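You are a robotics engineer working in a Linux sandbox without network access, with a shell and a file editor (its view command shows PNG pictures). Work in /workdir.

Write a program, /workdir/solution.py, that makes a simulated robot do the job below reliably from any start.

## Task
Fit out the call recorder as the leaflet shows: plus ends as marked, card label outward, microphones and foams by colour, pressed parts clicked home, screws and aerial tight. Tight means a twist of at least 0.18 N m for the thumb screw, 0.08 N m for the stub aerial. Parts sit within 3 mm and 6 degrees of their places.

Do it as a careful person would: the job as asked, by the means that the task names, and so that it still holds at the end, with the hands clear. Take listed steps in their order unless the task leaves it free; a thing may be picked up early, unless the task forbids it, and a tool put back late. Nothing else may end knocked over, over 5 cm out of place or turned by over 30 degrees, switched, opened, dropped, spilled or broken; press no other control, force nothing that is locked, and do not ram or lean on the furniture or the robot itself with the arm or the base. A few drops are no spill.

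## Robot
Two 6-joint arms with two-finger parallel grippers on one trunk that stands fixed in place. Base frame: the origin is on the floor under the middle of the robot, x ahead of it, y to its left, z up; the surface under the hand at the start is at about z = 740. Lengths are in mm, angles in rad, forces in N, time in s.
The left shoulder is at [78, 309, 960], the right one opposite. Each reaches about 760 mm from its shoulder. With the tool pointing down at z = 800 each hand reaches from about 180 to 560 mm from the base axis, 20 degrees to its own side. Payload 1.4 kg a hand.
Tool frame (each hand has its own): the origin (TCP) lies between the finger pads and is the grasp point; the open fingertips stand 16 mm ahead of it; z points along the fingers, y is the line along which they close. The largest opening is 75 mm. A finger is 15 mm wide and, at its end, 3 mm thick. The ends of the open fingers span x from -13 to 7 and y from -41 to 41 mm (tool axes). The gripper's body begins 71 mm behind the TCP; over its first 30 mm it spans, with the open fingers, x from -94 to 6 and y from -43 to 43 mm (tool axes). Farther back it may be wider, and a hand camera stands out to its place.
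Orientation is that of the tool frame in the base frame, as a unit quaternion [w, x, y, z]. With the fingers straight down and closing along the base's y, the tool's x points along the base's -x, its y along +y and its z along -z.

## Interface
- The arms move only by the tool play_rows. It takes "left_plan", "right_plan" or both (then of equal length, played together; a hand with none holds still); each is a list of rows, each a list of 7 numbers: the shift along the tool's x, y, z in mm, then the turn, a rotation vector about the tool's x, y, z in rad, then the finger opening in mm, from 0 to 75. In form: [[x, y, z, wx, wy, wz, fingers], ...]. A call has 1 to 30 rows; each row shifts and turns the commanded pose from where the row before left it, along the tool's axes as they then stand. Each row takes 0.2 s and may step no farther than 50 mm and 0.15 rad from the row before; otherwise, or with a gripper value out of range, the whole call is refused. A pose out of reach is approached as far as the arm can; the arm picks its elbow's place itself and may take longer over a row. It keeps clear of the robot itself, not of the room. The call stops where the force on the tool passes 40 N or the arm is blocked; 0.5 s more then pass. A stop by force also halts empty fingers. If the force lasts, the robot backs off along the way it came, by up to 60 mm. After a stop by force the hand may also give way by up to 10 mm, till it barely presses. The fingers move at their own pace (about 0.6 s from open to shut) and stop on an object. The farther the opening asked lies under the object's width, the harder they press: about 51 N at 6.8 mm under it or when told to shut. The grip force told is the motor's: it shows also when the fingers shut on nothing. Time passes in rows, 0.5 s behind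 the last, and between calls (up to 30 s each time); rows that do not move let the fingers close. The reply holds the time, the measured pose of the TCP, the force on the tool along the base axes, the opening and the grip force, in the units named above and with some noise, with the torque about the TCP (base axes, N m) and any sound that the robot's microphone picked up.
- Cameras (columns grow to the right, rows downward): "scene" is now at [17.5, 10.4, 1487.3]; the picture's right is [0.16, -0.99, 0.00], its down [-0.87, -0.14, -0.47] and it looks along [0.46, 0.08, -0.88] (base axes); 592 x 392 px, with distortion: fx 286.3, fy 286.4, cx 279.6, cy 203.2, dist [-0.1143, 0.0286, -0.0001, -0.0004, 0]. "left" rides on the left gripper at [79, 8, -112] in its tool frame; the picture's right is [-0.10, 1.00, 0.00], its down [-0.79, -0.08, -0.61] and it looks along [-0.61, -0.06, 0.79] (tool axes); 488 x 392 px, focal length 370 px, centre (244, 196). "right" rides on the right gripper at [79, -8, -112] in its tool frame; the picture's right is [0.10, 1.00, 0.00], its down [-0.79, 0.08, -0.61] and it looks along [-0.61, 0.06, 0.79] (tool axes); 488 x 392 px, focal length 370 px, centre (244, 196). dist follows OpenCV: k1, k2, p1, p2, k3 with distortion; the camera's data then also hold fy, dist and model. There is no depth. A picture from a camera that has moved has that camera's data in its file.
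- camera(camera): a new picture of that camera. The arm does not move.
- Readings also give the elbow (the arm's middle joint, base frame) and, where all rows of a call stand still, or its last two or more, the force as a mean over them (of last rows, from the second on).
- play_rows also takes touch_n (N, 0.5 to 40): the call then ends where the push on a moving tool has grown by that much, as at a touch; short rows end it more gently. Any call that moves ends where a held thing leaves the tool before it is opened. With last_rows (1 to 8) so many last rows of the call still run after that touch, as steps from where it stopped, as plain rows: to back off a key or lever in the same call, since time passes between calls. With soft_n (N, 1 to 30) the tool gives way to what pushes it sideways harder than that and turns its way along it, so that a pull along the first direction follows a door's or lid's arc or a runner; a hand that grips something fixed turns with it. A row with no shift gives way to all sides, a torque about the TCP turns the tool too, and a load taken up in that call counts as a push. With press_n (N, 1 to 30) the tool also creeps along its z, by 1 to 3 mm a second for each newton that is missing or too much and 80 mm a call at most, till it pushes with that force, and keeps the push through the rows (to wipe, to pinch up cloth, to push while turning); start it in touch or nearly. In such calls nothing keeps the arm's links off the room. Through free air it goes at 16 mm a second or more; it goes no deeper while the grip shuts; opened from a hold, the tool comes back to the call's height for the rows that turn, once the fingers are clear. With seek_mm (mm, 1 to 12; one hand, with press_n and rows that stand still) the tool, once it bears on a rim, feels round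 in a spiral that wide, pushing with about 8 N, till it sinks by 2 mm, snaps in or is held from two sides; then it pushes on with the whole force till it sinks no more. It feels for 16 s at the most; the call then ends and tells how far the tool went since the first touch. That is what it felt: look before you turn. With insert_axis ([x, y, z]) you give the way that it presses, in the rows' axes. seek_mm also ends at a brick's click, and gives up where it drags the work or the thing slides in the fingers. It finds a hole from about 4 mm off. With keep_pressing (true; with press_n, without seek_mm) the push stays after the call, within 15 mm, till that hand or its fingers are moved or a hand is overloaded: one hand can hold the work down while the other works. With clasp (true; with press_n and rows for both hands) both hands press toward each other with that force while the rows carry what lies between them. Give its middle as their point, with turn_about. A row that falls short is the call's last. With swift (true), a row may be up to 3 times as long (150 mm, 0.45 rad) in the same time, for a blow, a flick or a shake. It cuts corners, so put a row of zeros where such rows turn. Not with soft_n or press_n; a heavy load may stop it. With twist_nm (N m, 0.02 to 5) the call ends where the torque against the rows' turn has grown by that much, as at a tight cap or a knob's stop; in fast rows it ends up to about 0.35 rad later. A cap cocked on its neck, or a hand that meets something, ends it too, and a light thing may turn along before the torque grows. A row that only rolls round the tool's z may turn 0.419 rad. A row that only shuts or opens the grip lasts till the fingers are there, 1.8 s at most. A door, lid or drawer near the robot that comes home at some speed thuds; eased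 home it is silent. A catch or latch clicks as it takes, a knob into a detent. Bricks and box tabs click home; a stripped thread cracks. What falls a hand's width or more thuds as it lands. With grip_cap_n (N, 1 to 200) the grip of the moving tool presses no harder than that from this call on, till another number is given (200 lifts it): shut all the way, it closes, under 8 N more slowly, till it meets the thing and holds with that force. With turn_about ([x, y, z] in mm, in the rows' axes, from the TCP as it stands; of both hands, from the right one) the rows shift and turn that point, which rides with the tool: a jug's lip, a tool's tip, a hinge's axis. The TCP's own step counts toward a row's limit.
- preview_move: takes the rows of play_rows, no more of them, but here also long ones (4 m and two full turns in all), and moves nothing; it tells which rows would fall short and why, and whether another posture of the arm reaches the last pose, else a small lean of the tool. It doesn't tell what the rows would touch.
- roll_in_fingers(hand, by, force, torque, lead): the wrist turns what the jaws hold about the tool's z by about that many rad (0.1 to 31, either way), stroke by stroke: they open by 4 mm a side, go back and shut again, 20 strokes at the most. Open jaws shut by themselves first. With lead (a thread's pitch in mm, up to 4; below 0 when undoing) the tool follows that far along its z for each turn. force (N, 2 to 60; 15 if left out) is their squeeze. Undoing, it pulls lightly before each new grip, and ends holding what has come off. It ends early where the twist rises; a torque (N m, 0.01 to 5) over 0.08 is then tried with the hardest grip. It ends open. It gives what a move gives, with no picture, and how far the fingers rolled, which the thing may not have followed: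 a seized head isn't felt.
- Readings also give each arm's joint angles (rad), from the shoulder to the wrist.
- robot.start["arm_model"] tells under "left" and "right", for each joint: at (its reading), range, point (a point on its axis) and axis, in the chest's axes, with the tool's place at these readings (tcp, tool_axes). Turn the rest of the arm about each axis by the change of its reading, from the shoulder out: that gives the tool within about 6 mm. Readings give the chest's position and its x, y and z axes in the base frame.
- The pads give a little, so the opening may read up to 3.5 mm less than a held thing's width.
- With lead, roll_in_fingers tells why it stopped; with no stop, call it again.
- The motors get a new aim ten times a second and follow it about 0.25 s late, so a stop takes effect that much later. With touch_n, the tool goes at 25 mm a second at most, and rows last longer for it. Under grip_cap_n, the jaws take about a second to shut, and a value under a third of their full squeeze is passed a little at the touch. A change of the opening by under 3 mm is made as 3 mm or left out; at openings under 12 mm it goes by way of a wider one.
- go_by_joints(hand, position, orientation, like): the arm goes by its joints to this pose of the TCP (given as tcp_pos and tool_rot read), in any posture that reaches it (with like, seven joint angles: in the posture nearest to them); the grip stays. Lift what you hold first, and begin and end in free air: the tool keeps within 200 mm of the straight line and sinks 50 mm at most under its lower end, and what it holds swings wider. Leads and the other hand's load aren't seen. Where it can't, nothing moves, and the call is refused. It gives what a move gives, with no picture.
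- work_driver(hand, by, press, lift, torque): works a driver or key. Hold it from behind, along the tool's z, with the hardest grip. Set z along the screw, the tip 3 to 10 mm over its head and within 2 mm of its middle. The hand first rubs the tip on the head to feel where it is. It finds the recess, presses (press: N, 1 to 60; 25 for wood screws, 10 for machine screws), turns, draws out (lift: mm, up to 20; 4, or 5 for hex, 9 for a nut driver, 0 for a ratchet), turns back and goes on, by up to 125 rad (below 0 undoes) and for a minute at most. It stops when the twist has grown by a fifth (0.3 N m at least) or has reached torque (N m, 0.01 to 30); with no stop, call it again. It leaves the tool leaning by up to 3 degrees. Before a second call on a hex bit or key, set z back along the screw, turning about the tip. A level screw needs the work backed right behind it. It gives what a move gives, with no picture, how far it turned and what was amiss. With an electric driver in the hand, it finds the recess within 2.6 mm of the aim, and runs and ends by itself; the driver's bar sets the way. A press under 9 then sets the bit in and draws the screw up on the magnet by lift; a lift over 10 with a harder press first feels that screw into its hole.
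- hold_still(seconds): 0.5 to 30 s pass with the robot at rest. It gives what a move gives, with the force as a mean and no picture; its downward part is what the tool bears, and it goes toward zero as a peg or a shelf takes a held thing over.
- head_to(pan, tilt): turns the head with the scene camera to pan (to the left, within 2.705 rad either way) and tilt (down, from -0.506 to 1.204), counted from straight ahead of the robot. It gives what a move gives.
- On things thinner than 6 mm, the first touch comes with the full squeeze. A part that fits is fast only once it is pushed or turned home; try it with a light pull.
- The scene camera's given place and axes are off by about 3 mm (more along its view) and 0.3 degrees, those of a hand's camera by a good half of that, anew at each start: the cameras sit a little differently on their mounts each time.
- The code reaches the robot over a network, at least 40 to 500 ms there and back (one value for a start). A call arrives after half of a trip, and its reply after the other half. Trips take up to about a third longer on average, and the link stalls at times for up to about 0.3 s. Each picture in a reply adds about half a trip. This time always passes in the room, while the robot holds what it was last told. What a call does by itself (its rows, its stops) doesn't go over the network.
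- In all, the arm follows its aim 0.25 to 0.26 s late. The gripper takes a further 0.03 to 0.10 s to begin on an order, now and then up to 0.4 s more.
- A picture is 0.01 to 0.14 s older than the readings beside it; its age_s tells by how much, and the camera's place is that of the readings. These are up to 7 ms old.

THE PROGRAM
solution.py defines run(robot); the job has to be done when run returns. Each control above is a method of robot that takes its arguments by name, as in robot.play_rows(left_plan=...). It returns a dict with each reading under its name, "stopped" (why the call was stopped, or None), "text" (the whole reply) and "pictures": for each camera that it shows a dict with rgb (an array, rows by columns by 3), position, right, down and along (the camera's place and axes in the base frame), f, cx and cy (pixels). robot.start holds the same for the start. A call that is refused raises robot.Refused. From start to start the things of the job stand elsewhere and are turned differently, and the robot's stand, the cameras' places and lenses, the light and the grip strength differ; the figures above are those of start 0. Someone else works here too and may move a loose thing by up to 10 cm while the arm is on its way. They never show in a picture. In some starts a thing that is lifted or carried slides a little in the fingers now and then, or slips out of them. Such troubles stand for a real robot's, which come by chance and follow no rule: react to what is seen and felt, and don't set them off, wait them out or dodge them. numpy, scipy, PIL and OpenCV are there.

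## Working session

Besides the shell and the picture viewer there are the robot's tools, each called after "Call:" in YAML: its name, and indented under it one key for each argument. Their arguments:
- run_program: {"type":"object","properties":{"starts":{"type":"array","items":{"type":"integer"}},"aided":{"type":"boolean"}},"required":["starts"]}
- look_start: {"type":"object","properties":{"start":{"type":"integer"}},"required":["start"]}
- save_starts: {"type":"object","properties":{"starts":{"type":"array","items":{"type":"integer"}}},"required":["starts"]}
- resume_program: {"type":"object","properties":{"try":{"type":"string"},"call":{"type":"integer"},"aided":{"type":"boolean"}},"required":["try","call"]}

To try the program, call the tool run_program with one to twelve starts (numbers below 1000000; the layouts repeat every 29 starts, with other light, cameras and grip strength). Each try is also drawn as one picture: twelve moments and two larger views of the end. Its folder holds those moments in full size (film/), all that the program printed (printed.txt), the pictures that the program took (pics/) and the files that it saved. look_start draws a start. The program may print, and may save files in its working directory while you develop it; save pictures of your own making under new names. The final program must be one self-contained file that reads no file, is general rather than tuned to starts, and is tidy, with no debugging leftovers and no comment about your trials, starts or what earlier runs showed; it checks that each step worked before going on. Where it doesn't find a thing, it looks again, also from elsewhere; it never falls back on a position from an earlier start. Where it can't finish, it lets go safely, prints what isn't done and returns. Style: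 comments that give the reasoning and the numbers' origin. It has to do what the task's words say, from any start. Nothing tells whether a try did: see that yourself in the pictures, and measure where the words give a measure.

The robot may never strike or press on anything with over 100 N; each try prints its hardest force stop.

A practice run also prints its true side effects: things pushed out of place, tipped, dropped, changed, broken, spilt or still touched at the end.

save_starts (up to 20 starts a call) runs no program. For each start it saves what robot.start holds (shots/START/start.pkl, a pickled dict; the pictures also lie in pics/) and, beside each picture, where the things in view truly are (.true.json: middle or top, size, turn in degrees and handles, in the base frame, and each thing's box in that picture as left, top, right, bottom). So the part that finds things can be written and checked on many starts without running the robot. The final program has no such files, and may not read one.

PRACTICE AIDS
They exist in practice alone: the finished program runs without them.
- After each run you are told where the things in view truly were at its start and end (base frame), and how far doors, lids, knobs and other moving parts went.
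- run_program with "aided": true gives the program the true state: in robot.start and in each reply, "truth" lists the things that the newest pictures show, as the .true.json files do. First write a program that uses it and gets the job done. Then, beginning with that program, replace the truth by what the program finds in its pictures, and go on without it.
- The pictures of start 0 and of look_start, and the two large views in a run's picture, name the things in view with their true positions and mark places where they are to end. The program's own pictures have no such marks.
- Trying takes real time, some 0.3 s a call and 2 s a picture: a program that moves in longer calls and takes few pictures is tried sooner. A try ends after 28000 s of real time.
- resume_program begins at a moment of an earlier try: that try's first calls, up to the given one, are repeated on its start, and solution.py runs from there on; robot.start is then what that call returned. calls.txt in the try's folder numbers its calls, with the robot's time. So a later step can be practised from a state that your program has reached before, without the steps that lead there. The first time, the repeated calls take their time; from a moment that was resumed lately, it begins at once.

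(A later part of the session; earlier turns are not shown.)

```bash
cd /workdir/dev; cat p6_plan.py
```

```text
from p5_world import *

# ---------------------------------------------------------------- planning
# The trunk's platform and the head's mast, as the head's camera shows them.
TRUNK = [slab((-200, 170), (-420, 420), (0, 895)), drum(70, (895, 1500))]
HOVER = 45.0        # a hand comes and goes straight down and up over this height
FINGERTIP = np.array([1.0, 0, 16])


class Grip:
    """The tool's pose on a thing, the thing's width there, and what speaks against it."""

    def __init__(self, pose, width, cost=0.0, fits=True):
        self.pose, self.width, self.cost = pose, width, cost
        self.fits = fits        # whether the thing can be fitted in this grip, or only moved
        # A thing that points at the hand's camera hides its own tip.
        self.cost += 6 * max(abs(unit(MOUNT["left"][:3, 3] * (1, 0, 1)) @ inv(pose)[:3, 2]) - 0.85, 0)


def grips(point, width, slants, depths=(7,), cost=0.0, across=(0,), fits=True):
    """Grips that close along y (turned by `across` about z) on a point, which then lies
    `depth` ahead of the TCP. The tool comes down -z, slanted about the closing line."""
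    return [Grip(shift(point) @ turn(a * Z) @ turn(-np.radians(s) * Y) @ DOWN @ shift(1, 0, -d), width,
                 cost + 0.06 * (d - depths[0]), fits) for a in across for s in slants for d in depths]


def both(*degrees):
    return sorted({s * d for d in degrees for s in (-1, 1)})


STEEP, ANY = both(0, 15, 30, 40), both(0, 15, 30, 45, 55, 65, 75, 90, 110, 130)
FLIPS = (0, np.pi)
GRIPS = {
    CELL: grips((0, 0, 24), 25.4, both(90, 75, 105, 60, 120, 50, 130), (9, 12))
    + grips((0, 0, 38), 25.4, both(0, 25, 40), fits=False) + grips((0, 0, 10), 25.4, both(180, 155, 140), fits=False)
    + [Grip(shift(0, 0, 24) @ turn(s * HALF * X) @ DOWN @ shift(1, 0, -9), 49, 1.0, False) for s in (-1, 1)],
    CARD: grips((0, 0, 25), 2, STEEP, (10,), across=FLIPS),
    DRIER: grips((0, 0, 22), 18.7, STEEP, (9,)) + grips((0, 0, 18), 18.7, both(45, 50), (11,))
    + grips((0, 0, 15), 18.7, both(65, 90, 115, 135), (11,), fits=False),
    SCREW: grips((0, 0, 39), 25.5, ANY, (8, 12)),
    AERIAL: grips((0, 0, 12), 20.8, ANY, (9, 12)),
    LID: grips((0, 0, 33), 14, both(0, 15), (10,), across=FLIPS)
    + [g for x in (-26, 0, 26) for g in grips((x, 0, 34), 14, both(30, 40, 47, 53), (10,), abs(x) / 30, FLIPS, False)]
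    + grips((0, 0, 33), 70, STEEP, (10,), 1.5, (HALF, -HALF), False),
    CASE: [g for x in (-35, 35) for g in grips((x, 58.5, 28), 45, STEEP, (8,), across=FLIPS)]
    + [g for x in (-60, -20, 20, 60) for g in grips((x, -79.6, 20), 2.8, STEEP, (8,), 1.5, FLIPS)]
    + [g for x in (-113.6, 113.6) for y in (-55, 12) for g in grips((x, y, 20), 2.8, STEEP, (8,), 2.0, (HALF, -HALF))]}
for colour in SOCKETS:
    GRIPS[MICROPHONES[colour]] = grips((0, 0, 22), 20.2, ANY, (9, 12)) + grips((0, 0, 48), 15.6, ANY, (9, 12), 0.3)
    GRIPS[FOAMS[colour]] = grips((0, 0, 27), 31.8, ANY, (6,))


class Stance:
    """One way for an arm to be at a thing in a grip."""

    def __init__(self, arm, grip, tool, swivel, cost):
        self.arm, self.grip, self.tool, self.swivel, self.cost = arm, grip, tool, swivel, cost
        self.opening = 75
        # It comes and goes upward, as far as the fingers' plane allows.
        self.up = unit(Z - tool[:3, 1] * tool[2, 1])

    def raised(self, height):
        return shift(self.up * height) @ self.tool


def solids_of(kind, pose):
    return [(pose @ local, half, is_round) for local, half, is_round in kind.solids]


def level(pose):
    """A round thing's pose, spun so that its y axis is level."""
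    return pose if abs(pose[2, 2]) > 0.95 else frame(Z, pose[:3, 2], pose[:3, 3])


class Planner:
    """Chooses grips and ways that the arms can manage without touching anything."""

    def __init__(self, world):
        self.world = world
        self.failed = []        # (body, tool's pose); a new try prefers another way

    def obstacles(self, but=(), arm=None, extra=()):
        """All that stands still; with `arm`, the other arm too."""
        solids = [solid for b in self.world.known(but) if not any(b.rides(a) for a in self.world.arms)
                  for solid in solids_of(b.kind, b.pose)]
        other = arm and self.world.other(arm)
        return Obstacles([*solids, *TRUNK, *extra], other and other.balls(other.q, self.riders(other)))

    def riders(self, arm):
        """The balls of a hand and of what it holds."""
        return np.vstack([hand_balls(max(arm.width, arm.grip))]
                         + [moved(b.local, b.kind.balls) for b in self.world.things if b.parent is arm])

    def stances(self, arm, body, pose, grip, obstacles, placing=False, swivels=(0,), strict=True):
        """The ways to hold a body at `pose` in this grip, best first. A lying thing swivels
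        into line as the fingers close on it. Plans are made with `strict` margins, so
        that they can still be carried out when things turn out to lie a little differently."""
        kind, out = body.kind, []
        margin, least, skew = (0.09, 1.2, 0.5) if strict else (0.04, -1.0, 0.65)
        count = kind.turns or 24
        pose = pose if kind.turns else level(pose)
        own = Obstacles(solids_of(kind, pose))
        pivot = apply(pose @ grip.pose, (-1, 0, 9))
        for swivel in swivels:
            there = about(pivot, np.r_[0, 0, 0, 0, 0, swivel]) @ pose
            if swivel and obstacles.clearance(moved(there, kind.balls) + (0, 0, 6, 0), table=False) < least - 0.7:
                continue
            for k in range(count):
                tool = there @ turn(2 * np.pi * k / count * Z) @ grip.pose
                if tool[2, 2] > -0.35 or abs(tool[2, 1]) > skew:
                    continue
                stance = Stance(arm, grip, tool, swivel, grip.cost + 3 * abs(swivel) + 3 * abs(tool[2, 1]))
                low, high = arm.solve(tool, margin), arm.solve(stance.raised(HOVER), margin)
                if low is None or high is None or (strict and own.clearance(moved(tool, PALM), table=False) < 4):
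                    continue
                costs = []
                for spare in 30 * abs(swivel) + np.array([20, 13, 7]):
                    opening = min(grip.width + spare, 75)
                    room = self.room(arm, stance, low, opening, obstacles)
                    if room > least:
                        costs.append((4 / max(room, 1) + max(1 - room, 0) + 8 / (opening - grip.width), opening))
                    if room > 5:
                        break
                if costs:
                    cost, stance.opening = min(costs)
                    stance.cost += cost + 0.12 / min(slack(low), slack(high), 0.5) + (2.5 if placing else 1) * (1 + tool[2, 2])
                    stance.cost += sum(max(3 - 6 * norm(gap(T, tool) * (0.005, 0.005, 0.005, 1, 1, 1)), 0)
                                       for b, T in self.failed if b is body)
                    out.append(stance)
        return sorted(out, key=lambda s: s.cost)

    def room(self, arm, stance, q, opening, obstacles):
        """The least gap round a hand on its way to a stance, 8 mm at most. The
        body and the links, whose shapes are rougher, need 4 mm more."""
        hand = hand_balls(opening)
        hand[-len(PALM):, 3] += 4
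        room = min(obstacles.clearance(moved(stance.tool, hand), far=8), 8)
        if room > -1:
            balls = [moved(stance.raised(h), hand) for h in (8, 20, HOVER)] + [arm.balls(q, hand[:0])]
            room = min(room, obstacles.clearance(np.vstack(balls), far=8))
        return room

    def takes(self, body, pose=None, arms=None):
        """For each arm and grip, the best stance to take a body from where it lies."""
        pose = body.pose if pose is None else pose
        obstacles, best = self.obstacles([body]), {}
        lying = not body.kind.turns and abs(pose[2, 2]) < 0.5
        for swivels in ((0,), (-0.25, 0.25), (-0.5, 0.5))[:3 if lying else 1]:
            for arm in arms or self.world.arms:
                for grip in GRIPS[body.kind]:
                    if (arm, grip) not in best:
                        for stance in self.stances(arm, body, pose, grip, obstacles, swivels=swivels)[:1]:
                            best[arm, grip] = stance
        return best

    def ways_out(self, body, obstacles):
        """Clear shifts on the table that bring a body nearer or give it more room, best first."""
        balls = moved(body.pose, body.kind.balls)

        def room(way):
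            return obstacles.clearance(balls + np.r_[way, 0], far=20, table=False)

        def plight(way):
            far = min(norm((body.centre + way - arm.foot[:3, 3])[:2]) for arm in self.world.arms)
            return max(far - 610, 0) - (0.2 if body.kind.big else 2) * room(way) + 0.05 * norm(way)

        least, ways = min(room(np.zeros(3)) - 0.5, 6), []
        for heading in circle(1, 0):
            for way in heading * np.arange(8, 90, 8)[:, None]:
                if room(way) < least or self.world.inside(body.centre + way) < 60:
                    break
                ways.append(way)
        ways.sort(key=plight)
        return [w for k, w in enumerate(ways) if all(unit(w) @ unit(v) < 0.99 for v in ways[:k])][:5]

    def rake(self, body):
        """A stance of the shut fingertips behind a body or, where they can't get
        there, on top of it; and the way to draw them. None if there is none."""
        obstacles, own, hand = self.obstacles([body]), Obstacles(solids_of(body.kind, body.pose)), hand_balls(0)
        heights = np.arange(apply(body.pose, body.kind.mesh.points)[:, 2].max() + 8, TABLE + 3, -2.0)
        behind, options = np.arange(-body.kind.size, min(body.kind.size, 40) + 40, 5.0), []
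        for rank, way in enumerate(self.ways_out(body, obstacles)):
            tips = (body.centre * (1, 1, 0) - behind[:, None] * unit(way))[:, None] + heights[:, None] * Z
            for arm, tilt, spin in itertools.product(self.world.arms, (0, 0.4, 0.7, 0.9, 1.05, 1.2), both(0, HALF, 1.9)):
                radial = turn(np.arctan2(*(body.centre - arm.foot[:3, 3])[1::-1]) * Z)
                R = radial @ turn(-tilt * Y) @ turn(spin * Z) @ DOWN @ shift(-FINGERTIP)
                if arm.solve(shift(tips[0, -1]) @ R) is None:
                    continue
                # How far down the hand gets at each point, and how deep it then hooks behind something.
                balls = np.pad(tips, ((0, 0), (0, 0), (0, 1)))[:, :, None] + moved(R, hand)
                free = (own.distances(balls.reshape(-1, 4), far=2).reshape(balls.shape[:3]) > 0).all(-1)
                lowest = np.maximum(np.cumprod(free, 1).sum(1) - 1, 0)
                on = own.distances((balls[np.arange(len(behind)), lowest] - (0, 0, 3, 0)).reshape(-1, 4), far=2, table=False)
                rest, on = heights[lowest], (on.reshape(len(behind), -1)[:, :len(FINGER) * 2] < 0).any(1)
                for k in range(3, len(behind)):
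                    hook = rest[max(k - 8, 0):k].max() - rest[k]
                    if hook > 3 or (on[k - 3:k + 1].all() and rest[k - 3:k].min() >= rest[k]):
                        cost = 0.6 * rank - np.clip(hook, 0, 12) / 4 + 1.5 * tilt + 0.015 * behind[k] * (1 if hook > 3 else 0.3)
                        options.append((cost, arm, shift(tips[k, lowest[k]]) @ R, way + unit(way) * 12))
        for cost, arm, tool, way in sorted(options, key=lambda o: o[0]):
            stance = Stance(arm, None, tool, 0, cost)
            stance.up = Z
            poses = [shift(way * t + Z * h) @ tool for t in (0, 0.3, 0.6, 1) for h in (0, 20, HOVER)]
            if all(q is not None and obstacles.clearance(arm.balls(q, hand), far=4, table=False) > 2
                   and obstacles.clearance(moved(T, PALM), far=8) > 6 for T in poses for q in [arm.solve(T, 0.08)]):
                return stance, way
        return None

    def route(self, arm, goal, room):
        """Joint angles to `goal` that keep `room` mm from everything; None if there is no way."""
        start, obstacles, hand = arm.q, self.obstacles(arm=arm), self.riders(arm)

        def gap_at(q):
            return obstacles.clearance(arm.balls(q, hand), far=room + 1)

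        def lifted(q, height, draw):
            T = arm.frames(q)[-1]
            inward = unit((arm.foot[:3, 3] - T[:3, 3]) * (1, 1, 0))
            up = arm.solve(shift(Z * height + inward * draw) @ T, 0.03) if height else q
            return np.clip(q - (0, height / 450, 0, 0, 0, 0), LOW + 0.05, HIGH - 0.05) if up is None else up

        # Near its ends the way may be as tight as the ends are.
        ends = [(q, min(gap_at(q) - 1.5, room)) for q in (start, goal)]
        for a, b, draw in ((0, 0, 0), (50, 0, 0), (0, 50, 0), (50, 50, 0), (110, 110, 0), (110, 110, 70), (190, 190, 70)):
            corners = [start, lifted(start, a, draw), lifted(goal, b, draw), goal]
            path = []
            for p, q in zip(corners, corners[1:]):
                n = int(np.ceil(np.abs((q - p) * (1.3, 1.3, 1.3, 1, 1, 0.5)).max() / 0.05))
                path += [p + (q - p) * (k + 1) / n for k in range(n)]
            if all(gap_at(q) >= min(least + 60 * norm(q - end) for end, least in ends + [(q, room)]) for q in path):
                return path[::-2][::-1] or [goal]
        return None
```

```bash
cd /workdir/dev; cat p7_hands.py
```

```text
from p6_plan import *

# ---------------------------------------------------------------- handling
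GRASP = np.array([0, 0, 12.0])      # the point between the pads that is aimed


class Trouble(Exception):
    """A step did not come off; the robot looks again and tries anew."""


class Hands:
    """Looking for things, taking them and putting them down."""

    def __init__(self, robot):
        self.robot = robot
        self.world = World(robot)
        self.planner = Planner(self.world)
        self.glances = []       # (point, direction) of the looks taken so far
        self.trying = None      # (body, tool's pose) while a hand goes for something
        self.grips = {}         # the grip in which each arm last took something
        for arm in self.world.arms:
            arm.resync()

    # ------------------------------------------------------------ moving
    def park(self, arm):
        """Out to the side, where the head's camera sees past the arm; a full hand stays over the table."""
        place = (330, 480 * arm.side, 900) if self.world.held(arm) else (130, 560 * arm.side, 1010)
        q = angles(inv(arm.stand) @ shift(place) @ turn(arm.side * np.arctan2(abs(place[1]) - 300, place[0] - 60) * Z) @ DOWN)
        if np.abs(arm.q - q)[:3].max() > 0.1:
            self.travel(arm, q, rest=0)

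    def go(self, arm, path, rest=2):
        if path is None:
            raise Trouble("there is no way for the arm")
        if not arm.follow(path, rest):
            raise Trouble(arm.reply["stopped"])

    def travel(self, arm, goal, rest=2):
        """Goes through free air. One arm works at a time."""
        if goal is None:
            raise Trouble("it is out of reach")
        self.go(arm, next(filter(None, (self.planner.route(arm, goal, room) for room in (25, 10, 3))), None), rest)
        if rest > 1 and np.abs(arm.q - goal).max() > 0.05:
            log("astray", arm.q - goal)
            if not self.world.held(arm):
                arm.resync()
            self.go(arm, [goal], rest)

    def glide(self, arm, T, step=10.0, rest=2):
        self.go(arm, arm.line(T, step), rest)

    def hover(self, stance, body):
        """Brings the open hand over a stance and makes sure that the body is still there."""
        arm, self.trying = stance.arm, (body, stance.tool)
        self.park(self.world.other(arm))
        arm.grip = 75
        self.travel(arm, arm.solve(stance.raised(HOVER), 0.03))
        self.look(arm, body)
        if not body.sure:
            raise Trouble(f"the {body.name} is not where it was")

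    def rise(self, arm, height=HOVER):
        """Draws the hand straight up, as far as the arm can, and away from the trunk."""
        stance = Stance(arm, None, arm.pose, 0, 0)
        stance.up += X * (8 - Obstacles(TRUNK).clearance(moved(arm.pose, PALM), far=8, table=False)) / 20
        self.go(arm, arm.line(stance.raised(height), 7) or arm.line(stance.raised(height / 2), 7)
                or [arm.q - (0, height / 450, 0, 0, 0, 0)], 0)

    def recover(self):
        """After any trouble: notes what has failed or fallen, and raises the hands clear."""
        self.planner.failed += [self.trying] if self.trying else []
        self.trying = None
        for arm in self.world.arms:
            arm.take(self.robot.hold_still(seconds=0.5))
            body = self.world.held(arm)
            if body and not self.gripping(arm, body):
                self.world.lose(body)
                body = None
            arm.load, arm.bias = Z * (body.kind.weight if body else 0), np.zeros(6)
            if not body and arm.grip < arm.width:
                arm.set_grip(min(arm.width + 10, 75), grip_cap_n=200)
            if arm.pose[2, 3] < TABLE + 130:
                self.rise(arm)

    # ----------------------------------------------------------- looking
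    def survey(self):
        """Searches the whole table with the head's camera for the things that are missing."""
        world = self.world
        for arm in world.arms:
            self.park(arm)
        self.robot.head_to(pan=0.0, tilt=HEAD_TILT)
        view = world.look(world.head)
        for body in world.known([world.leaflet]):
            if body.kind.big:
                world.sight(view, body, enough=0.4)
        world.search(view, [b for b in world.things if not b.known and b is not world.card])
        log("survey", view)
        if world.card.unseen is None and world.board.known:
            # The card is too small for this camera, but its holder is at one end of the board.
            clues = Clues(view, world.items(), 1)
            maps, near = clues.maps(CARD), np.c_[square(5) * 3, np.zeros(25)]
            world.board.local = max((world.board.pose @ turn(a * Z) for a in FLIPS), key=lambda T: clues.weigh(
                CARD, maps, T, apply(T @ HOLDER, CARD.middle) + near)[0].max())
            world.card.put(world.board.pose @ HOLDER, np.r_[1, 1, 0.5, 0.02, 0.02, 0.02], world.board)
        for body in world.things:
            if body.unseen is None:
                body.unseen = np.ones(len(world.spots), bool)

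    def inspect(self, point):
        """Looks at a point from 340 mm with a hand's camera, from a new side each time."""
        world, options = self.world, []
        for arm in [a for a in world.arms if world.held(a)] or world.arms:
            ray = arm.mount[:3, :3] @ unit((0, -0.18, 1))       # the fingers hide the picture's lower half
            radial = turn(np.arctan2(*(point - arm.foot[:3, 3])[1::-1]) * Z)
            obstacles, hand = self.planner.obstacles(), self.planner.riders(arm)
            for tilt in (-0.35, 0, 0.3, 0.6):
                for spin in (0, -0.9, 0.9, -1.7, 1.7):
                    R = radial @ turn(-tilt * Y) @ turn(spin * Z) @ DOWN
                    way = apply(R, ray)
                    q = arm.solve(shift(point - apply(R, arm.mount[:3, 3]) - 340 * way) @ R, 0.15)
                    if q is not None and obstacles.clearance(arm.balls(q, hand), far=41) > 40:
                        stale = sum(max(0.7 - norm(way - w), 0) for p, w in self.glances if norm(p - point) < 60)
                        options.append((2 * way[2] + 2 * stale + 0.15 * norm(q - arm.q), len(options), arm, q, way))
        if not options:
            raise Trouble("there is no place to look from")
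        _, _, arm, q, way = min(options)
        self.glances.append((point, way))
        self.park(world.other(arm))
        if not world.held(arm):
            arm.grip = 75
        self.travel(arm, q)
        view = world.look(arm)
        world.review(view)
        log("inspect", arm.name, point, "doubt:", [b.name for b in world.things if not b.sure], view)

    def locate(self):
        """Makes sure of all things: first where each is thought to be, then where
        it was last, then by the head's camera, and at last all over the table."""
        world, looks, surveys = self.world, {}, 0
        for _ in range(80):
            doubtful = [b for b in world.things if not b.sure and b is not world.leaflet]
            body = next((b for b in doubtful if b.known), None) or next((b for b in doubtful if b.unseen.any()), None)
            if body is None:
                return
            looks[body] = looks.get(body, 0) + 1
            if body.known and looks[body] % 4 == 0:
                world.lose(body)
            elif body.known or (looks[body] == 1 and norm(body.centre) > 100):
                self.inspect(np.r_[body.centre[:2], np.clip(body.centre[2], TABLE, TABLE + 50)])
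            elif surveys < 2:
                surveys += 1
                self.survey()
            else:
                left = np.flatnonzero(body.unseen)
                k = left[np.linalg.norm(world.spots[left] - body.centre, axis=1).argmin()]
                body.unseen[k] = False
                self.inspect(world.spots[k])

    def look(self, arm, *bodies, slid=4.0, guesses=()):
        """Takes a picture, and measures the large things and `bodies` in it. A body that
        should show well and doesn't is in doubt. Returns which of them were found."""
        world = self.world
        view = world.look(arm)
        shares, found = world.shares(view), {}
        for body in world.known([world.leaflet]):
            if body in bodies:
                found[body] = world.sight(view, body, slid if shares[body] > 0.1 and not body.fitted else 0, guesses=guesses)
                body.sure &= bool(found[body] or body.fitted or body.parent is arm or shares[body] < 0.3)
            elif body.kind.big and shares[body] > 0.05:
                world.sight(view, body, enough=0.45)
        log("look", arm.name, [(b.name, round(found.get(b, -1), 2), round(shares.get(b, -1), 2)) for b in bodies], view)
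        return [bool(found.get(b)) for b in bodies]

    # ------------------------------------------------------------ taking
    def follow_up(self, body, stance):
        """The stance like this one, now that the body's pose is known better."""
        swivels = (0, -0.25, 0.25, -0.5, 0.5) if stance.swivel else (0,)
        stances = self.planner.stances(stance.arm, body, body.pose, stance.grip, self.planner.obstacles([body]),
                                       swivels=swivels, strict=False)
        if not stances:
            raise Trouble("there is no room for the hand")
        return min(stances, key=lambda s: s.cost + 4 * norm(gap(s.tool, stance.tool)[3:]))

    def approach(self, body, stance):
        """Brings the open fingers round a body, looking twice on the way."""
        arm = stance.arm
        self.hover(stance, body)
        stance = self.follow_up(body, stance)
        arm.grip = stance.opening
        if norm(gap(arm.pose, stance.raised(HOVER)) * (1, 1, 1, 60, 60, 60)) > 12:
            self.travel(arm, arm.solve(stance.raised(HOVER), 0.03), rest=1)
        # The hand trails its command by up to 7 mm, so it is trimmed before it has less room than that.
        hand, obstacles = hand_balls(stance.opening), self.planner.obstacles()
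        top = max([h + 7 for h in (14, 21, 28, 35) if obstacles.clearance(moved(stance.raised(h), hand), table=False) < 7] + [14])
        self.glide(arm, stance.raised(max(top, 25)))
        self.look(arm, body)
        body.sure = True
        stance = self.follow_up(body, stance)
        for height in np.linspace(top, 0, 1 + int(np.ceil(top / 15))):
            if height < max(top, 25):
                self.glide(arm, stance.raised(max(height, 1)), 4)
            miss = arm.trim(GRASP, stance.raised(height), (1.8, 3, 0.04, 0.04) if height else (1.5, 1.5, 0.04, 0.04))
            if miss > 2.5:
                log("at grip", height, gap(stance.tool, arm.pose))
                raise Trouble(f"the fingers did not get round the {body.name}")
        log("at grip", top, gap(stance.tool, arm.pose))
        return stance

    def gripping(self, arm, body):
        """Whether the hand still holds a body. The light grip on a foam doesn't show in the motor's force."""
        if body.kind.soft:
            return "left the tool" not in arm.heard or self.look(arm, body)[0]
        return arm.reply[arm.name + "_grip_force"] > 5 and arm.width > 0.4

    def shut(self, body, stance, force=200):
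        """Grips a body, and checks its width; the pads give by up to 3.5 mm."""
        arm, width = stance.arm, stance.grip.width
        if body.kind.soft:
            self.pinch(arm, width)
        else:
            arm.set_grip(0, grip_cap_n=force)
        arm.heard = ""
        log("shut", arm.width, arm.reply[arm.name + "_grip_force"])
        if not (self.gripping(arm, body) and -5 < arm.width - width < 2.5):
            body.sure = False
            raise Trouble(f"the fingers shut to {arm.width:.1f} mm on the {body.name}")

    def pinch(self, arm, width):
        """Dents a foam by about 1.7 mm, which carries it; at 3 mm its bore no longer takes the microphone.
        The fingers overshoot by up to 1.5 mm and make no small steps, so they are set anew till it is right."""
        order = width - 1
        for _ in range(12):
            for opening in (order + 4.5, order, order):
                arm.grip = opening
                arm.play([arm.aim] * 2)
            miss = arm.width - width + 1.7
            log(" pinch", order, arm.width)
            if abs(miss) < 0.5:
                break
            order -= 0.5 * miss

    def take(self, body, stance):
        """Shuts the fingers that stand round a body."""
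        arm = stance.arm
        self.shut(body, stance)
        local = inv(arm.pose) @ body.pose
        if not body.kind.big:
            # The pads have turned and centred it between them.
            due = inv(stance.grip.pose)
            axis = due[:3, 2] if abs(due[1, 2]) > 0.9 else local[:3, 2] * (1, 0, 1)
            pivot = apply(stance.grip.pose, (-1, 0, 9)) * Z
            local = frame(due[:3, 0], axis, apply(local, pivot) * (1, 0, 1)) @ shift(-pivot)
        body.put(arm.pose @ local, (1.2, 0.5, 1, 0.01, 0.025, 0.015), arm)
        self.grips[arm], self.trying = stance.grip, None

    def lift(self, body, stance):
        """Takes a body up from where it rests, and looks how it lies in the hand."""
        stance = self.approach(body, stance)
        arm, rest = stance.arm, body.pose
        lay = inv(arm.pose) @ rest
        self.take(body, stance)
        arm.load, arm.load_at = Z * body.kind.weight, apply(body.local, body.kind.middle)
        self.glide(arm, stance.raised(HOVER), 6)
        log("lifted", gap(stance.raised(HOVER), arm.pose))
        if not body.kind.big:
            # A short thing may be jammed askew as it lay, and a foam may have stayed behind.
            self.look(arm, body, guesses=[arm.pose @ lay] + [rest] * body.kind.soft)
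            log("in hand", gap(inv(stance.grip.pose), body.local), errs(self.world, [body]))
            if norm(body.centre - apply(rest, body.kind.middle)) < HOVER / 3:
                self.world.lose(body)
                raise Trouble(f"the {body.name} did not come along")

    def placing(self, arm, goals):
        """The best stance to put the held body at one of the goals, as it now lies in the hand."""
        body = self.world.held(arm)
        grip, obstacles = Grip(inv(body.local), self.grips[arm].width), self.planner.obstacles([body])
        stances = [s for goal in goals for s in self.planner.stances(arm, body, goal, grip, obstacles, True, strict=False)]
        return min(stances, key=lambda s: s.cost, default=None)

    def relax(self, arm):
        """Takes the lead for a load or a push off the joints, so that the hand doesn't jump when it opens."""
        arm.load = np.zeros(3)
        arm.step([], np.zeros(0))

    def let_go(self, arm, opening, parent=None):
        """Opens, draws back and looks how the body has come to rest."""
        body = self.world.held(arm)
        self.relax(arm)
        pose = body.pose
        arm.set_grip(opening)
        body.put(pose, np.zeros(6), parent)
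        self.world.belief.loosen(body.slot, self.world.freedom(body) * 2 + (0, 0, 1.5, 0.01, 0.01, 0))
        self.draw_back(arm, body)

    def draw_back(self, arm, body):
        self.trying = None
        self.rise(arm)
        arm.grip = 75
        arm.play([arm.aim] * 3)
        body.sure = self.look(arm, *[b for b in (body.parent, body) if b])[-1]

    def set_down(self, arm, goal):
        """Puts the held body on the table."""
        body, stance = self.world.held(arm), self.placing(arm, [goal])
        if stance is None:
            raise Trouble(f"the {body.name} can't be put there")
        there = stance.tool @ body.local
        self.travel(arm, arm.solve(stance.raised(HOVER), 0.03))
        self.look(arm, body)
        stance.tool = there @ inv(body.local)
        self.glide(arm, stance.raised(10), 8, 1)
        self.glide(arm, stance.raised(-1), 3)
        log("down", gap(stance.tool, arm.pose), arm.reply[arm.name + "_force"])
        high = apply(body.pose, body.kind.mesh.points)[:, 2].min() - apply(there, body.kind.mesh.points)[:, 2].min()
        if high > 1:
            arm.dip(apply(body.local, body.kind.middle), high + 1)
        self.let_go(arm, stance.opening)

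    def drag(self, body):
        """Draws a body that no grip can take over the table, with the shut fingertips."""
        plan = self.planner.rake(body)
        if plan:
            self.hover(plan[0], body)
            plan = self.planner.rake(body)
        if plan is None:
            raise Trouble(f"the {body.name} is out of reach")
        stance, way = plan
        arm, before = stance.arm, body.centre
        log("drag", body.name, arm.name, stance.cost, way, stance.tool[:3, 2], stance.tool[:3, 0], apply(stance.tool, FINGERTIP) - before, truth_line(body))
        self.park(self.world.other(arm))
        arm.grip = 0
        self.travel(arm, arm.solve(stance.raised(HOVER)))
        self.glide(arm, stance.raised(8), 8)
        arm.trim(FINGERTIP, stance.raised(8), (2, 3, 0.05, 0.05), 4)
        self.glide(arm, stance.tool, 4, 0)
        # The soft wrist needs a lead both for the push and for the pull, which is about half of push and weight.
        push = min(2 + 2 * body.kind.weight, 8)
        path, arm.load_at = arm.line(shift(way) @ stance.tool, 4), FINGERTIP
        for arm.load, part in ((-Z * push / 2, [arm.q]), (-Z * push, [arm.q]), (unit(way) * (push + body.kind.weight) / 2 - Z * push, path)):
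            self.go(arm, part, 1)
            log(" dragging", apply(arm.pose, FINGERTIP) - before, arm.reply[arm.name + "_force"])
        self.relax(arm)
        body.put(shift(way * 0.7) @ body.pose, self.world.freedom(body) * norm(way) / 4)
        self.draw_back(arm, body)
        log("dragged", body.sure, body.centre - before, truth_line(body))
        body.sure = False       # it may have rolled on, or stayed behind
```

```bash
cd /workdir/dev; cat p8_job.py
```

```text
from p7_hands import *

# --------------------------------------------------------------------- job
SQUEEZE = 28.0      # N. At this grip the pads slip on a screw's head at about 0.4 N m, so no thread is stripped.


class Place:
    """Where a part goes on its host. It first meets the host `entry` mm over that place,
    finds its way in from `capture` mm aside (along the host's x and y), and then rests `loose`
    mm over it till it is pushed (with `push` N at most) or turned (to `torque` N m)."""

    def __init__(self, name, parts, host, local, entry, capture, loose, push=0.0, clicks=False, torque=0.0):
        self.name, self.parts, self.host, self.local = name, parts, host, local
        self.entry, self.capture, self.loose = entry, capture * np.ones(2), loose
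        self.push, self.clicks, self.torque = push, clicks, torque
        self.kind, self.part = parts[0].kind, None      # part: the one that is fitted here
        self.lead = self.kind.middle if self.kind is CELL else np.zeros(3)      # the point that is aimed
        self.misses = 0         # how often the held part has not gone in
        self.pushes = 0         # how often it has had the full push
        self.felt = False       # whether it has clicked, or stopped the turning hand

    @property
    def pose(self):
        return self.host.pose @ self.local

    def goals(self):
        """Both ends of the drier are alike."""
        flips = (0, np.pi) if self.kind is DRIER else (0,)
        return [self.pose @ about(self.kind.middle, np.r_[0, 0, 0, a, 0, 0]) for a in flips]

    def miss(self, part):
        """How far a part is from here sideways and upward, and by what angle."""
        way = part.centre - apply(self.pose, self.kind.middle)
        if self.kind.turns:
            return norm(way[:2]), way[2], norm(gap(self.pose, part.pose)[3:])
        return norm(way[:2]), way[2], min(np.arccos(np.clip(goal[:3, 2] @ part.pose[:3, 2], -1, 1)) for goal in self.goals())

    def holds(self, part):
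        """Whether a part rests in the mouth of this place."""
        aside, high, angle = self.miss(part)
        if self.kind.big:
            return aside < 4 and high < self.loose + 2 and angle < 0.04
        return aside < 6 + 10 * angle and -6 < high < self.loose + 5 and angle < 0.25


class Job(Hands):
    """Fits out the recorder."""

    def __init__(self, robot):
        super().__init__(robot)
        w = self.world
        # In the leaflet's order. A push fit takes 25 N at most.
        self.places = [Place("cell", w.cells, w.case, shift(*xy, 22) @ turn(HALF * Y) @ shift(-CELL.middle), 18, 2, 8, 32, True)
                       for xy in CRADLES]
        self.places += [Place("card", [w.card], w.case, shift(*SLOT, FLOOR), 9.5, (0.7, 2), 1.5, 32, True),
                        Place("drier", [w.drier], w.case, shift(*RING, FLOOR), 9, 1.2, 0, 8),
                        Place("lid", [w.lid], w.case, shift(0, BOSSES[0][1], RIM - 6), 6, 1.2, 0, 12)]
        self.places += [Place("thumb screw", w.screws, w.lid, shift(x, 0, 0), 23, 1.6, 5.7, torque=0.18) for x, _ in BOSSES]
        self.places += [Place("aerial", [w.aerial], w.case, shift(*STUD, DECK), 9, 1.4, 3, torque=0.08)]
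        self.places += [Place(c + " microphone", [w.microphones[c]], w.case, shift(*xy, DECK - 12), 12, 1.8, 2, 32, True)
                        for c, xy in SOCKETS.items()]
        self.places += [Place(c + " foam", [w.foams[c]], w.case, shift(*xy, 69), 24, 2.2, 1.5, 32, True) for c, xy in SOCKETS.items()]

    # ---------------------------------------------------------- planning
    def puts(self, part, goals, keys):
        """Of the (arm, grip) in `keys`, those that can put a part at a goal, with their costs."""
        obstacles, out = self.planner.obstacles([part]), {}
        for arm, grip in keys:
            costs = [s.cost for goal in goals for s in self.planner.stances(arm, part, goal, grip, obstacles, placing=True)]
            if costs:
                out[arm, grip] = min(costs)
        return out

    def direct(self, part, place, takes):
        """(cost, stance) of the best way to take a part and fit it in one go, or None.
        A screw's head is too short to be swivelled into line by the pads."""
        puts = self.puts(part, place.goals(), [key for key, s in takes.items() if s.grip.fits and not (s.swivel and part.kind is SCREW)])
        return min(((takes[key].cost + cost, takes[key]) for key, cost in puts.items()), key=lambda t: t[0], default=None)

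    def stops(self, part, tilts, avoid=()):
        """Poses on the table, at these tilts, where a part may be laid down for a while; best first, with their costs."""
        world, kind = self.world, part.kind
        obstacles, reach = self.planner.obstacles([part], extra=avoid), min(kind.size, 60)
        spots = np.mgrid[280:580:40, -440:441:40, TABLE:TABLE + 1].reshape(3, -1).T
        room = obstacles.distances(np.c_[spots + 12 * Z, np.full(len(spots), reach)], far=60, table=False)
        room = np.minimum(room, world.inside(spots) - reach - 40)       # round things may roll
        far = np.max([np.linalg.norm((spots - arm.foot[:3, 3])[:, :2], axis=1) for arm in world.arms], 0)
        cost = np.maximum(far - 480, 0) / 60 + 30 / np.maximum(room, 1)
        for k, tilt in itertools.product([k for k in np.argsort(cost) if room[k] > 12], tilts):
            lying = turn(tilt * Y) @ shift(-kind.middle)
            lying[2, 3] -= apply(lying, kind.mesh.points)[:, 2].min()
            for yaw in np.arange(8) * np.pi / 4 if tilt or kind.turns else [0]:
                pose = shift(spots[k]) @ turn(yaw * Z) @ lying
                balls = moved(pose, kind.balls)
                if not kind.big or min(obstacles.clearance(balls, table=False), world.inside(balls).min() - 20) > 15:
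                    yield cost[k], pose

    def relay(self, part, takes, place=None, avoid=()):
        """Lays a part down elsewhere, if can be where it can then be taken straight to its place."""
        planner, obstacles = self.planner, self.planner.obstacles([part])
        ends = self.puts(part, place.goals(), [(a, g) for a in self.world.arms for g in GRIPS[part.kind] if g.fits]) if place else {}
        starts, finals, options = sorted(takes, key=lambda key: takes[key].cost), sorted(ends, key=ends.get), []
        tilts = {part.kind.tilts[0], min(part.kind.tilts, key=lambda tilt: abs(np.cos(tilt) - part.pose[2, 2]))}
        for cost, pose in itertools.islice(self.stops(part, tilts, avoid), 300):
            puts = ((takes[a, g], s) for a, g in starts[:20] for s in planner.stances(a, part, pose, g, obstacles, placing=True))
            for take, put in itertools.islice(puts, 1):
                onward = (s.cost + ends[a, g] for a, g in finals for s in planner.stances(a, part, pose, g, obstacles)[:1])
                options.append((cost + take.cost + put.cost + min(itertools.islice(onward, 4), default=100 * bool(place)), take, pose))
            if sum(o[0] < 100 for o in options) > 12 or len(options) > 80:
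                break
        if not options:
            return self.drag(part)
        _, stance, pose = min(options, key=lambda o: o[0])
        log("relay", part.name, stance.arm.name, round(_, 1), pose[:3, 3], pose[:3, 2])
        self.lift(part, stance)
        self.set_down(stance.arm, pose)

    def put_aside(self, arm):
        """Lays down whatever a hand holds: as it rests, or else aslant, so that it tips over the last bit."""
        body = self.world.held(arm)
        for tilt in body.kind.tilts + ([-0.15, 0.15] if body.kind.big else [1.2, 1.9, 0.8, 2.3, 0.4, 2.7]):
            for _, pose in itertools.islice(self.stops(body, [tilt]), 300):
                if self.placing(arm, [pose]):
                    return self.set_down(arm, pose)
        raise Trouble(f"there is nowhere to put the {body.name}")

    def fetch(self, parts, place):
        """Takes one of these parts in a grip that will fit it, or brings one nearer to that."""
        takes = {p: self.planner.takes(p) for p in parts}
        plans = [(*plan, p) for p in parts for plan in [self.direct(p, place, takes[p])] if plan]
        if plans:
            cost, stance, part = min(plans, key=lambda plan: plan[0])
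            log("=====", place.name, part.name, stance.arm.name, round(cost, 1), stance.tool[:3, 2], truth_line(part))
            place.misses, place.pushes, place.felt = 0, 0, False
            return self.lift(part, stance)
        part = max(parts, key=lambda p: len(takes[p]))
        if part is self.world.card:
            return self.place_case()
        return self.relay(part, takes[part], place) if takes[part] else self.drag(part)

    # ------------------------------------------------------------ the case
    def awkwardness(self, pose):
        """What speaks against working on the case at this pose: each place has to be
        in reach of an upright hand, best of the one on whose side its part lies."""
        world, cost = self.world, 0.0
        feet = np.array([arm.foot[:2, 3] for arm in world.arms])
        for place in self.places:
            if place.part is None:
                local = place.local if place.host is world.case else self.places[6].local @ place.local
                far = np.linalg.norm(apply(pose @ local, place.lead)[:2] - feet, axis=1)
                near = np.linalg.norm(np.mean([p.centre[:2] for p in place.parts], 0) - feet, axis=1).argmin()
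                limit = 470 if place.torque else 490
                cost += max(far.min() - limit, 0) / 3 + np.clip(far[near] - limit, 0, 60) / 150
        return cost

    def card_cost(self, pose, takes):
        """The card can't be laid down, so with the case at this pose one of its `takes` has to fit it."""
        goal, trunk = pose @ self.places[4].local, Obstacles(TRUNK)
        return min((0.4 * (take.cost + put.cost) - 2 for (arm, grip), take in takes.items() for put in
                    self.planner.stances(arm, self.world.card, goal, grip, trunk, placing=True)), default=20 * bool(takes))

    def place_case(self):
        """One step toward having the case within reach. Returns whether it is there."""
        world, planner, case = self.world, self.planner, self.world.case
        small = [b for b in world.known() if not b.kind.big and not b.rides(case) and b.parent is None]
        large = planner.obstacles([case] + small + [b for b in world.known() if b.rides(case)])
        corners = np.array([(x, y, 0) for x in (-115, 115) for y in (-81, 81)])
        rim = np.array([(*(a + (b - a) * t)[:2], 8, 3) for a, b in zip(corners[[0, 1, 3, 2]], corners[[1, 3, 2, 0]])
                        for t in np.arange(0, 1, 0.1)])

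        def outlook(pose):
            own = Obstacles([slab((-115, 115), (-81, 81), (0, 60))])
            blocking = [b for b in small if own.clearance(moved(inv(pose) @ b.pose, b.kind.balls), table=False) < 22]
            return self.awkwardness(pose), large.clearance(moved(pose, rim), far=70, table=False), blocking

        options = []
        for x, y, yaw in np.mgrid[310:480:20, -200:201:25, 0:6.28:np.pi / 12].reshape(3, -1).T:
            pose = shift(x, y, TABLE) @ turn(yaw * Z)
            if world.inside(apply(pose, corners)).min() > 25 and self.awkwardness(pose) < 5:
                cost, room, blocking = outlook(pose)
                if room > 14:
                    options.append((cost + 20 / room + 1.2 * len(blocking) + 1, len(options), pose, blocking))
        cards = planner.takes(world.card) if world.card.known and not world.card.fitted else {}
        staying = self.awkwardness(case.pose) + self.card_cost(case.pose, cards)
        log("case: staying", staying, "best", [round(o[0], 1) for o in sorted(options)[:3]])
        if not options or staying < min(options)[0] + 1:
            return True
        takes, best = planner.takes(case), None
        for cost, _, pose, blocking in sorted(options)[:200]:
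            if best and cost > best[0] - 1.5:
                break
            cost += self.card_cost(pose, cards)
            obstacles = planner.obstacles([case] + blocking)
            for (arm, grip), take in sorted(takes.items(), key=lambda t: t[1].cost)[:12]:
                for put in planner.stances(arm, case, pose, grip, obstacles, placing=True)[:1]:
                    total = cost + 0.4 * (take.cost + put.cost)
                    if best is None or total < best[0]:
                        best = total, take, pose, blocking
        if staying < (best[0] - 1.5 if best else 8):
            return True
        if best is None:
            self.drag(case)
            return False
        _, take, pose, blocking = best
        log("case to", pose[:2, 3], yaw_of(pose), take.arm.name, take.grip.width, take.tool[:3, 2], [b.name for b in blocking])
        if blocking:
            self.relay(blocking[0], planner.takes(blocking[0]), avoid=[(pose @ shift(0, 0, 25), np.array([125, 91, 25]), False)])
        else:
            self.lift(case, take)
            self.set_down(take.arm, pose)
        return False

    # ------------------------------------------------------------- fitting
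    def seat(self, arm, place):
        """Lowers the held part into the mouth of its place. Returns the stance."""
        world, part, stance = self.world, self.world.held(arm), self.placing(arm, place.goals())
        place.misses += 1
        if stance is None:
            place.misses += 3
            raise Trouble(f"the {part.name} lies badly in the hand")
        spin = inv(place.pose) @ stance.tool @ part.local       # how the part will be turned in its place
        lead, hosts = apply(inv(spin), place.lead), [world.case] + [place.host] * (place.host is not world.case)

        def tool(height, aside=(0, 0)):
            return shift(*aside, height) @ place.pose @ spin @ inv(part.local)

        def over():
            return apply(part.pose, lead) - apply(place.pose, place.lead)

        # The lid comes down a little away from the deck, whose top is 12 mm over the rim. The card is
        # looked at beside its slot, which looks like its edge, and whose flared sides stand 14 mm high.
        clear, height, away = {LID: (12, 9, 3), CARD: (14, 15.5, 16)}.get(part.kind, (place.entry, place.entry + 4.5, 0))
        shy = -away * world.case.pose[:2, 1]
        self.park(world.other(arm))
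        self.travel(arm, arm.solve(tool(clear + 30, shy), 0.03))
        self.look(arm, *hosts, part)
        if not (self.gripping(arm, part) and world.case.sure):
            raise Trouble(f"the {part.name} or the case is not where it was")
        shy *= part is world.lid
        self.glide(arm, tool(clear + 14, shy), 8, 0)
        self.glide(arm, tool(clear + 6, shy), 3)
        self.look(arm, *hosts, *[part] * (part is not world.card), slid=1.5)
        log("in hand", gap(inv(self.grips[arm].pose), part.local), errs(world, [*hosts, part]))
        tip, yaw = apply(part.local, lead), 0.005 if part.kind.big else 0.02 if part.kind.turns or part.kind is CELL else 0.2
        within = (max(0.35 * place.capture.min(), 0.4), 1.8, 0.012 if part.kind.big else 0.03, yaw)
        inside = max(place.entry - 4.5, (place.entry + place.loose) / 2)

        # The pictures leave some doubt of where the mouth is. Each try goes for
        # the likeliest spot, and one that fails makes those round it unlikely.
        point = apply(part.pose, lead)
        A = (part.motion(point) - place.host.motion(point))[:2]
        doubt, spots = 2 * A @ world.belief.cov @ A.T + np.eye(2), square(31) * 6
        chance = np.exp(-0.5 * (spots @ np.linalg.inv(doubt) * spots).sum(1)) + 0.01
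        mouth = place.host.pose[:2, :2] / place.capture
        near = np.linalg.norm((spots[:, None] - spots) @ mouth, axis=-1) < 1
        for _ in range(2 if part.kind.soft else 12):
            if part is world.lid and over()[2] > 11:
                arm.trim(tip, tool(17, shy), (1.2, 2.5, *within[2:]), 4)
                self.glide(arm, tool(8.5, shy), 3)
            aside, drift = spots[(near @ chance).argmax()], arm.arc(tip)[0][:2]
            arm.trim(tip, tool(height, aside - drift * (height - place.entry)), within, drift=drift)
            aside = over()[:2] + drift * (over()[2] - place.entry)
            if part.kind.soft:
                # A foam that meets the rim slides in the light grip, which only a picture tells.
                arm.dip(tip, over()[2] - place.entry + 2)
                self.glide(arm, tool(place.entry - 10, aside), 2)
                self.look(arm, part, slid=2, guesses=[shift(0, 0, place.entry - over()[2]) @ part.pose])
            for _ in range(0 if part.kind.soft else 2):
                if over()[2] > inside:
                    arm.dip(tip, over()[2] - inside + 4.5)      # on a rim, that presses with some 3 N
            log("hop", aside, "->", over(), arm.reply[arm.name + "_force"], np.sqrt(np.diag(doubt)))
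            if over()[2] < inside:
                break
            chance[np.linalg.norm((spots - aside) @ mouth, axis=1) < 1] *= 0.15
            arm.dip(tip, over()[2] - height)
        else:
            place.misses += 2 * part.kind.soft      # it has slid as far as the fingers allow
            raise Trouble(f"the {part.name} did not find its way in")
        aside = (aside + over()[:2]) / 2
        self.glide(arm, tool(place.loose - 4, aside), 3)
        log("glided", over(), arm.reply[arm.name + "_force"])
        if over()[2] > place.loose + 2.5:
            self.press(arm, tip, 6)
        if over()[2] > place.loose + 3.5:
            raise Trouble(f"the {part.name} stuck {over()[2]:.0f} mm over its place")
        return stance

    def press(self, arm, tip, most):
        """Pushes straight down at `tip`, harder and harder, till there is a click."""
        start, arm.load = arm.pose, np.zeros(3)
        for force in np.linspace(0, most, 1 + int(np.ceil(most / 6)))[1:]:
            q = arm.solve(shift(0, 0, (arm.pose - start)[2, 3]) @ start, 0.02)
            q = arm.q.copy() if q is None else q
            arm.bear(tip, q, force + np.array([-4, -2, -1, 0, 0]))
            log("bear", force, (arm.pose - start)[:3, 3], arm.reply[arm.name + "_force"], arm.reply["stopped"], self.peek(arm))
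            if arm.reply["stopped"] or "snap" in arm.heard:
                break
        arm.bear(tip, arm.q.copy(), force * np.array([0.6, 0.3, 0, 0]))

    def peek(self, arm):  # DEV
        pass  # DEV

    def press_home(self, arm, place, tip=None):
        self.press(arm, apply(self.world.held(arm).local, place.lead) if tip is None else tip, place.push)
        place.pushes += 1
        place.felt |= "snap" in arm.heard

    def tamp(self, part, place):
        """Pushes a foam down with the fingertips on its top; in a grip it would pinch the microphone."""
        grip, obstacles = Grip(shift(0, 0, part.kind.length) @ DOWN @ shift(-FINGERTIP), 0), self.planner.obstacles([part])
        stance = min((s for arm in self.world.arms for s in self.planner.stances(arm, part, part.pose, grip, obstacles)),
                     key=lambda s: s.cost, default=None)
        if stance is None:
            raise Trouble(f"the hand can't stand over the {part.name}")
        self.hover(stance, part)
        stance = self.follow_up(part, stance)
        arm, arm.grip, arm.heard = stance.arm, 8, ""
        self.glide(arm, stance.raised(7), 6)
        arm.trim(FINGERTIP, stance.raised(7), (1.2, 3, 0.03, 0.2), 5)
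        self.glide(arm, stance.tool, 4, 0)
        self.press_home(arm, place, FINGERTIP)
        part.put(place.pose, (1, 1, 3, 0.03, 0.03, 0), place.host)
        self.draw_back(arm, part)

    def sweep(self, arm, part, pose, grip):
        """The longest run of stances, 15 degrees apart, through which a hand can turn clockwise."""
        stances = sorted(self.planner.stances(arm, part, pose, grip, self.planner.obstacles([part])),
                         key=lambda s: -arm.solve(s.tool)[5])
        breaks = [k + 1 for k, (a, b) in enumerate(zip(stances, stances[1:])) if norm(gap(a.tool, b.tool)[3:]) > 0.3]
        return max(np.split(np.array(stances, object), breaks), key=len)

    def tighten(self, part, place):
        """Turns a screw or the aerial, stroke by stroke, till it is tight. Both have a pitch of 1 mm."""
        high = np.clip(place.miss(part)[1], 0, place.loose)
        part.put(shift(0, 0, high) @ place.pose, (0.7, 0.7, 1.5, 0.02, 0.02, 0), place.host)
        run = max((self.sweep(arm, part, part.pose, grip) for arm in self.world.arms
                   for grip in GRIPS[part.kind] if grip.pose[2, 2] < -0.99), key=len)
        if len(run) < 4:
            raise Trouble(f"there is no room to turn the {part.name}")
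        arm, grip, opening = run[0].arm, run[0].grip, min(s.opening for s in run)
        first, axis = inv(place.pose) @ run[0].tool, inv(grip.pose)[:3, 3]
        self.approach(part, run[0])
        span, squeeze = min((len(run) - 1) * np.pi / 12, 3.9), SQUEEZE      # a stroke has to fit into one call
        log("strokes of", span, arm.name, opening, truth_line(part))
        for stroke in range(int(9 * 2 * np.pi / span)):
            sunk = min(stroke * span / (2 * np.pi), high)
            start = shift(0, 0, -sunk) @ place.pose @ first
            path = [arm.solve(start @ about(axis, np.r_[0, 0, 0, 0, 0, a]), 0.02) for a in np.arange(0, span, 0.132)]
            path = [q for q in path if q is not None]
            self.go(arm, [q for q in path[::-1] if q[5] > arm.q[5]] or path[:1], 1)
            arm.trim(GRASP, arm.frames(path[0])[-1], (1.2, 2, 0.03, 0.1), 4)
            self.shut(part, run[0], squeeze)
            arm.load, arm.load_at = -3 * Z, GRASP       # a light push starts the thread
            # It is turned 0.1 N m beyond what is asked, as the joints' friction blurs the reading by half that.
            arm.follow(path, 0, twist_nm=place.torque + 0.1)
            stop, twist = arm.reply["stopped"] or "", abs(arm.reply[arm.name + "_torque"][2])
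            log(" stroke", stroke, round(twist, 2), gap(arm.frames(path[-1])[-1], arm.pose), arm.reply[arm.name + "_force"], arm.width, stop)
            self.relax(arm)
            arm.set_grip(opening, grip_cap_n=200)
            if "twist" in stop or "torque" in stop:
                place.felt, sunk = True, min(sunk + span / (2 * np.pi), high)
                break
            if "left the tool" in stop or twist > 0.05 + 0.7 * place.torque:
                squeeze *= 1.2      # the pads have slipped, or are about to
            elif stop:
                raise Trouble(stop)
        part.put(shift(0, 0, high - sunk) @ place.pose, (0.7, 0.7, 1.5, 0.02, 0.02, 0), place.host)
        self.draw_back(arm, part)

    def fit(self, arm, place):
        """Sets the held part into its place, and presses it home if the hand stands upright."""
        part, arm.heard = self.world.held(arm), ""
        stance = self.seat(arm, place)
        if place.push and not part.kind.soft and arm.pose[2, 2] < -0.95:
            self.press_home(arm, place)
        place.felt |= "snap" in arm.heard
        self.let_go(arm, stance.opening, place.host)

    def finish(self, part, place):
        """Brings home a part that rests in the mouth of its place."""
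        if place.torque:
            return self.tighten(part, place)
        if part.kind.soft:
            return self.tamp(part, place)
        upright = [s for s in self.planner.takes(part).values() if s.tool[2, 2] < -0.95 and s.grip.fits]
        if not upright:
            raise Trouble(f"the hand can't stand over the {part.name}")
        stance = self.approach(part, min(upright, key=lambda s: s.cost + 30 * s.tool[2, 2]))
        self.take(part, stance)
        self.press_home(stance.arm, place)
        self.let_go(stance.arm, stance.opening, place.host)

    def check(self, part, place):
        """Counts a part as fitted if it has clicked, or is tight and looks so. Where only the pictures can tell, they must have
        shown it within narrower bounds; a part that should have clicked must also have had the full push twice."""
        aside, high, angle = place.miss(part)
        if place.felt:
            home = place.clicks or (aside < 6 and -6 < high < 4.5 and angle < 0.2)
        else:
            home = (part.sure and aside < 3 and -4 < high < 2.5 and angle < (0.025 if part.kind.big else 0.11)
                    and not place.torque and place.pushes >= 2 * place.clicks)
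        log("check", part.name, home, place.felt, place.pushes, part.sure, np.array([aside, high, angle]), truth_line(part), truth_line(self.world.case))
        if home:
            part.put(part.pose if part.kind.big else place.pose, np.repeat([0.3, 0.002], 3), place.host)
            part.sure = part.fitted = True
            place.part = part

    def advance(self, place):
        """One step toward having a part fitted at this place. Returns whether it is."""
        world = self.world
        self.locate()
        arm = next((a for a in world.arms if world.held(a)), None)
        parts = [p for p in place.parts if p.known and not p.fitted]
        if not (parts and world.case.known):
            raise Trouble(f"no {place.name} or no case is to be seen")
        part = world.held(arm) if arm else next((p for p in parts if place.holds(p)), None)
        if arm and (part not in parts or (place.misses > 2 and part is not world.card)):
            self.put_aside(arm)         # a new grip may do better, but a card can't be taken off the table
        elif arm:
            self.fit(arm, place)
            self.check(part, place)
        elif part:
            self.finish(part, place)
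            self.check(part, place)
        elif self.awkwardness(world.case.pose) < 8 or self.place_case():
            self.fetch(parts, place)
        return place.part is not None

    def persist(self, step, tries):
        """Repeats a step till it tells that it is done."""
        troubled = False
        for _ in range(tries):
            try:
                if troubled:
                    self.recover()
                troubled = False
                if step():
                    return True
            except (Trouble, self.robot.Refused) as trouble:
                print("Trying again:", trouble)
                troubled = True
        return False

    def tidy(self):
        """Empties both hands and takes them out of the way."""
        self.recover()
        for arm in self.world.arms:
            if self.world.held(arm):
                self.put_aside(arm)
            self.park(arm)
        return True

    def work(self):
        self.survey()
        self.persist(lambda: self.locate() or self.place_case(), 12)
        # Each step builds on those before it, so the work ends at one that can't be done.
        for place in self.places:
            if not self.persist(lambda: self.advance(place), 24):
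                break
        self.persist(self.tidy, 4)
        undone = [place.name for place in self.places if place.part is None]
        print("Not fitted: " + ", ".join(undone) if undone else "The recorder is fitted out.")
```

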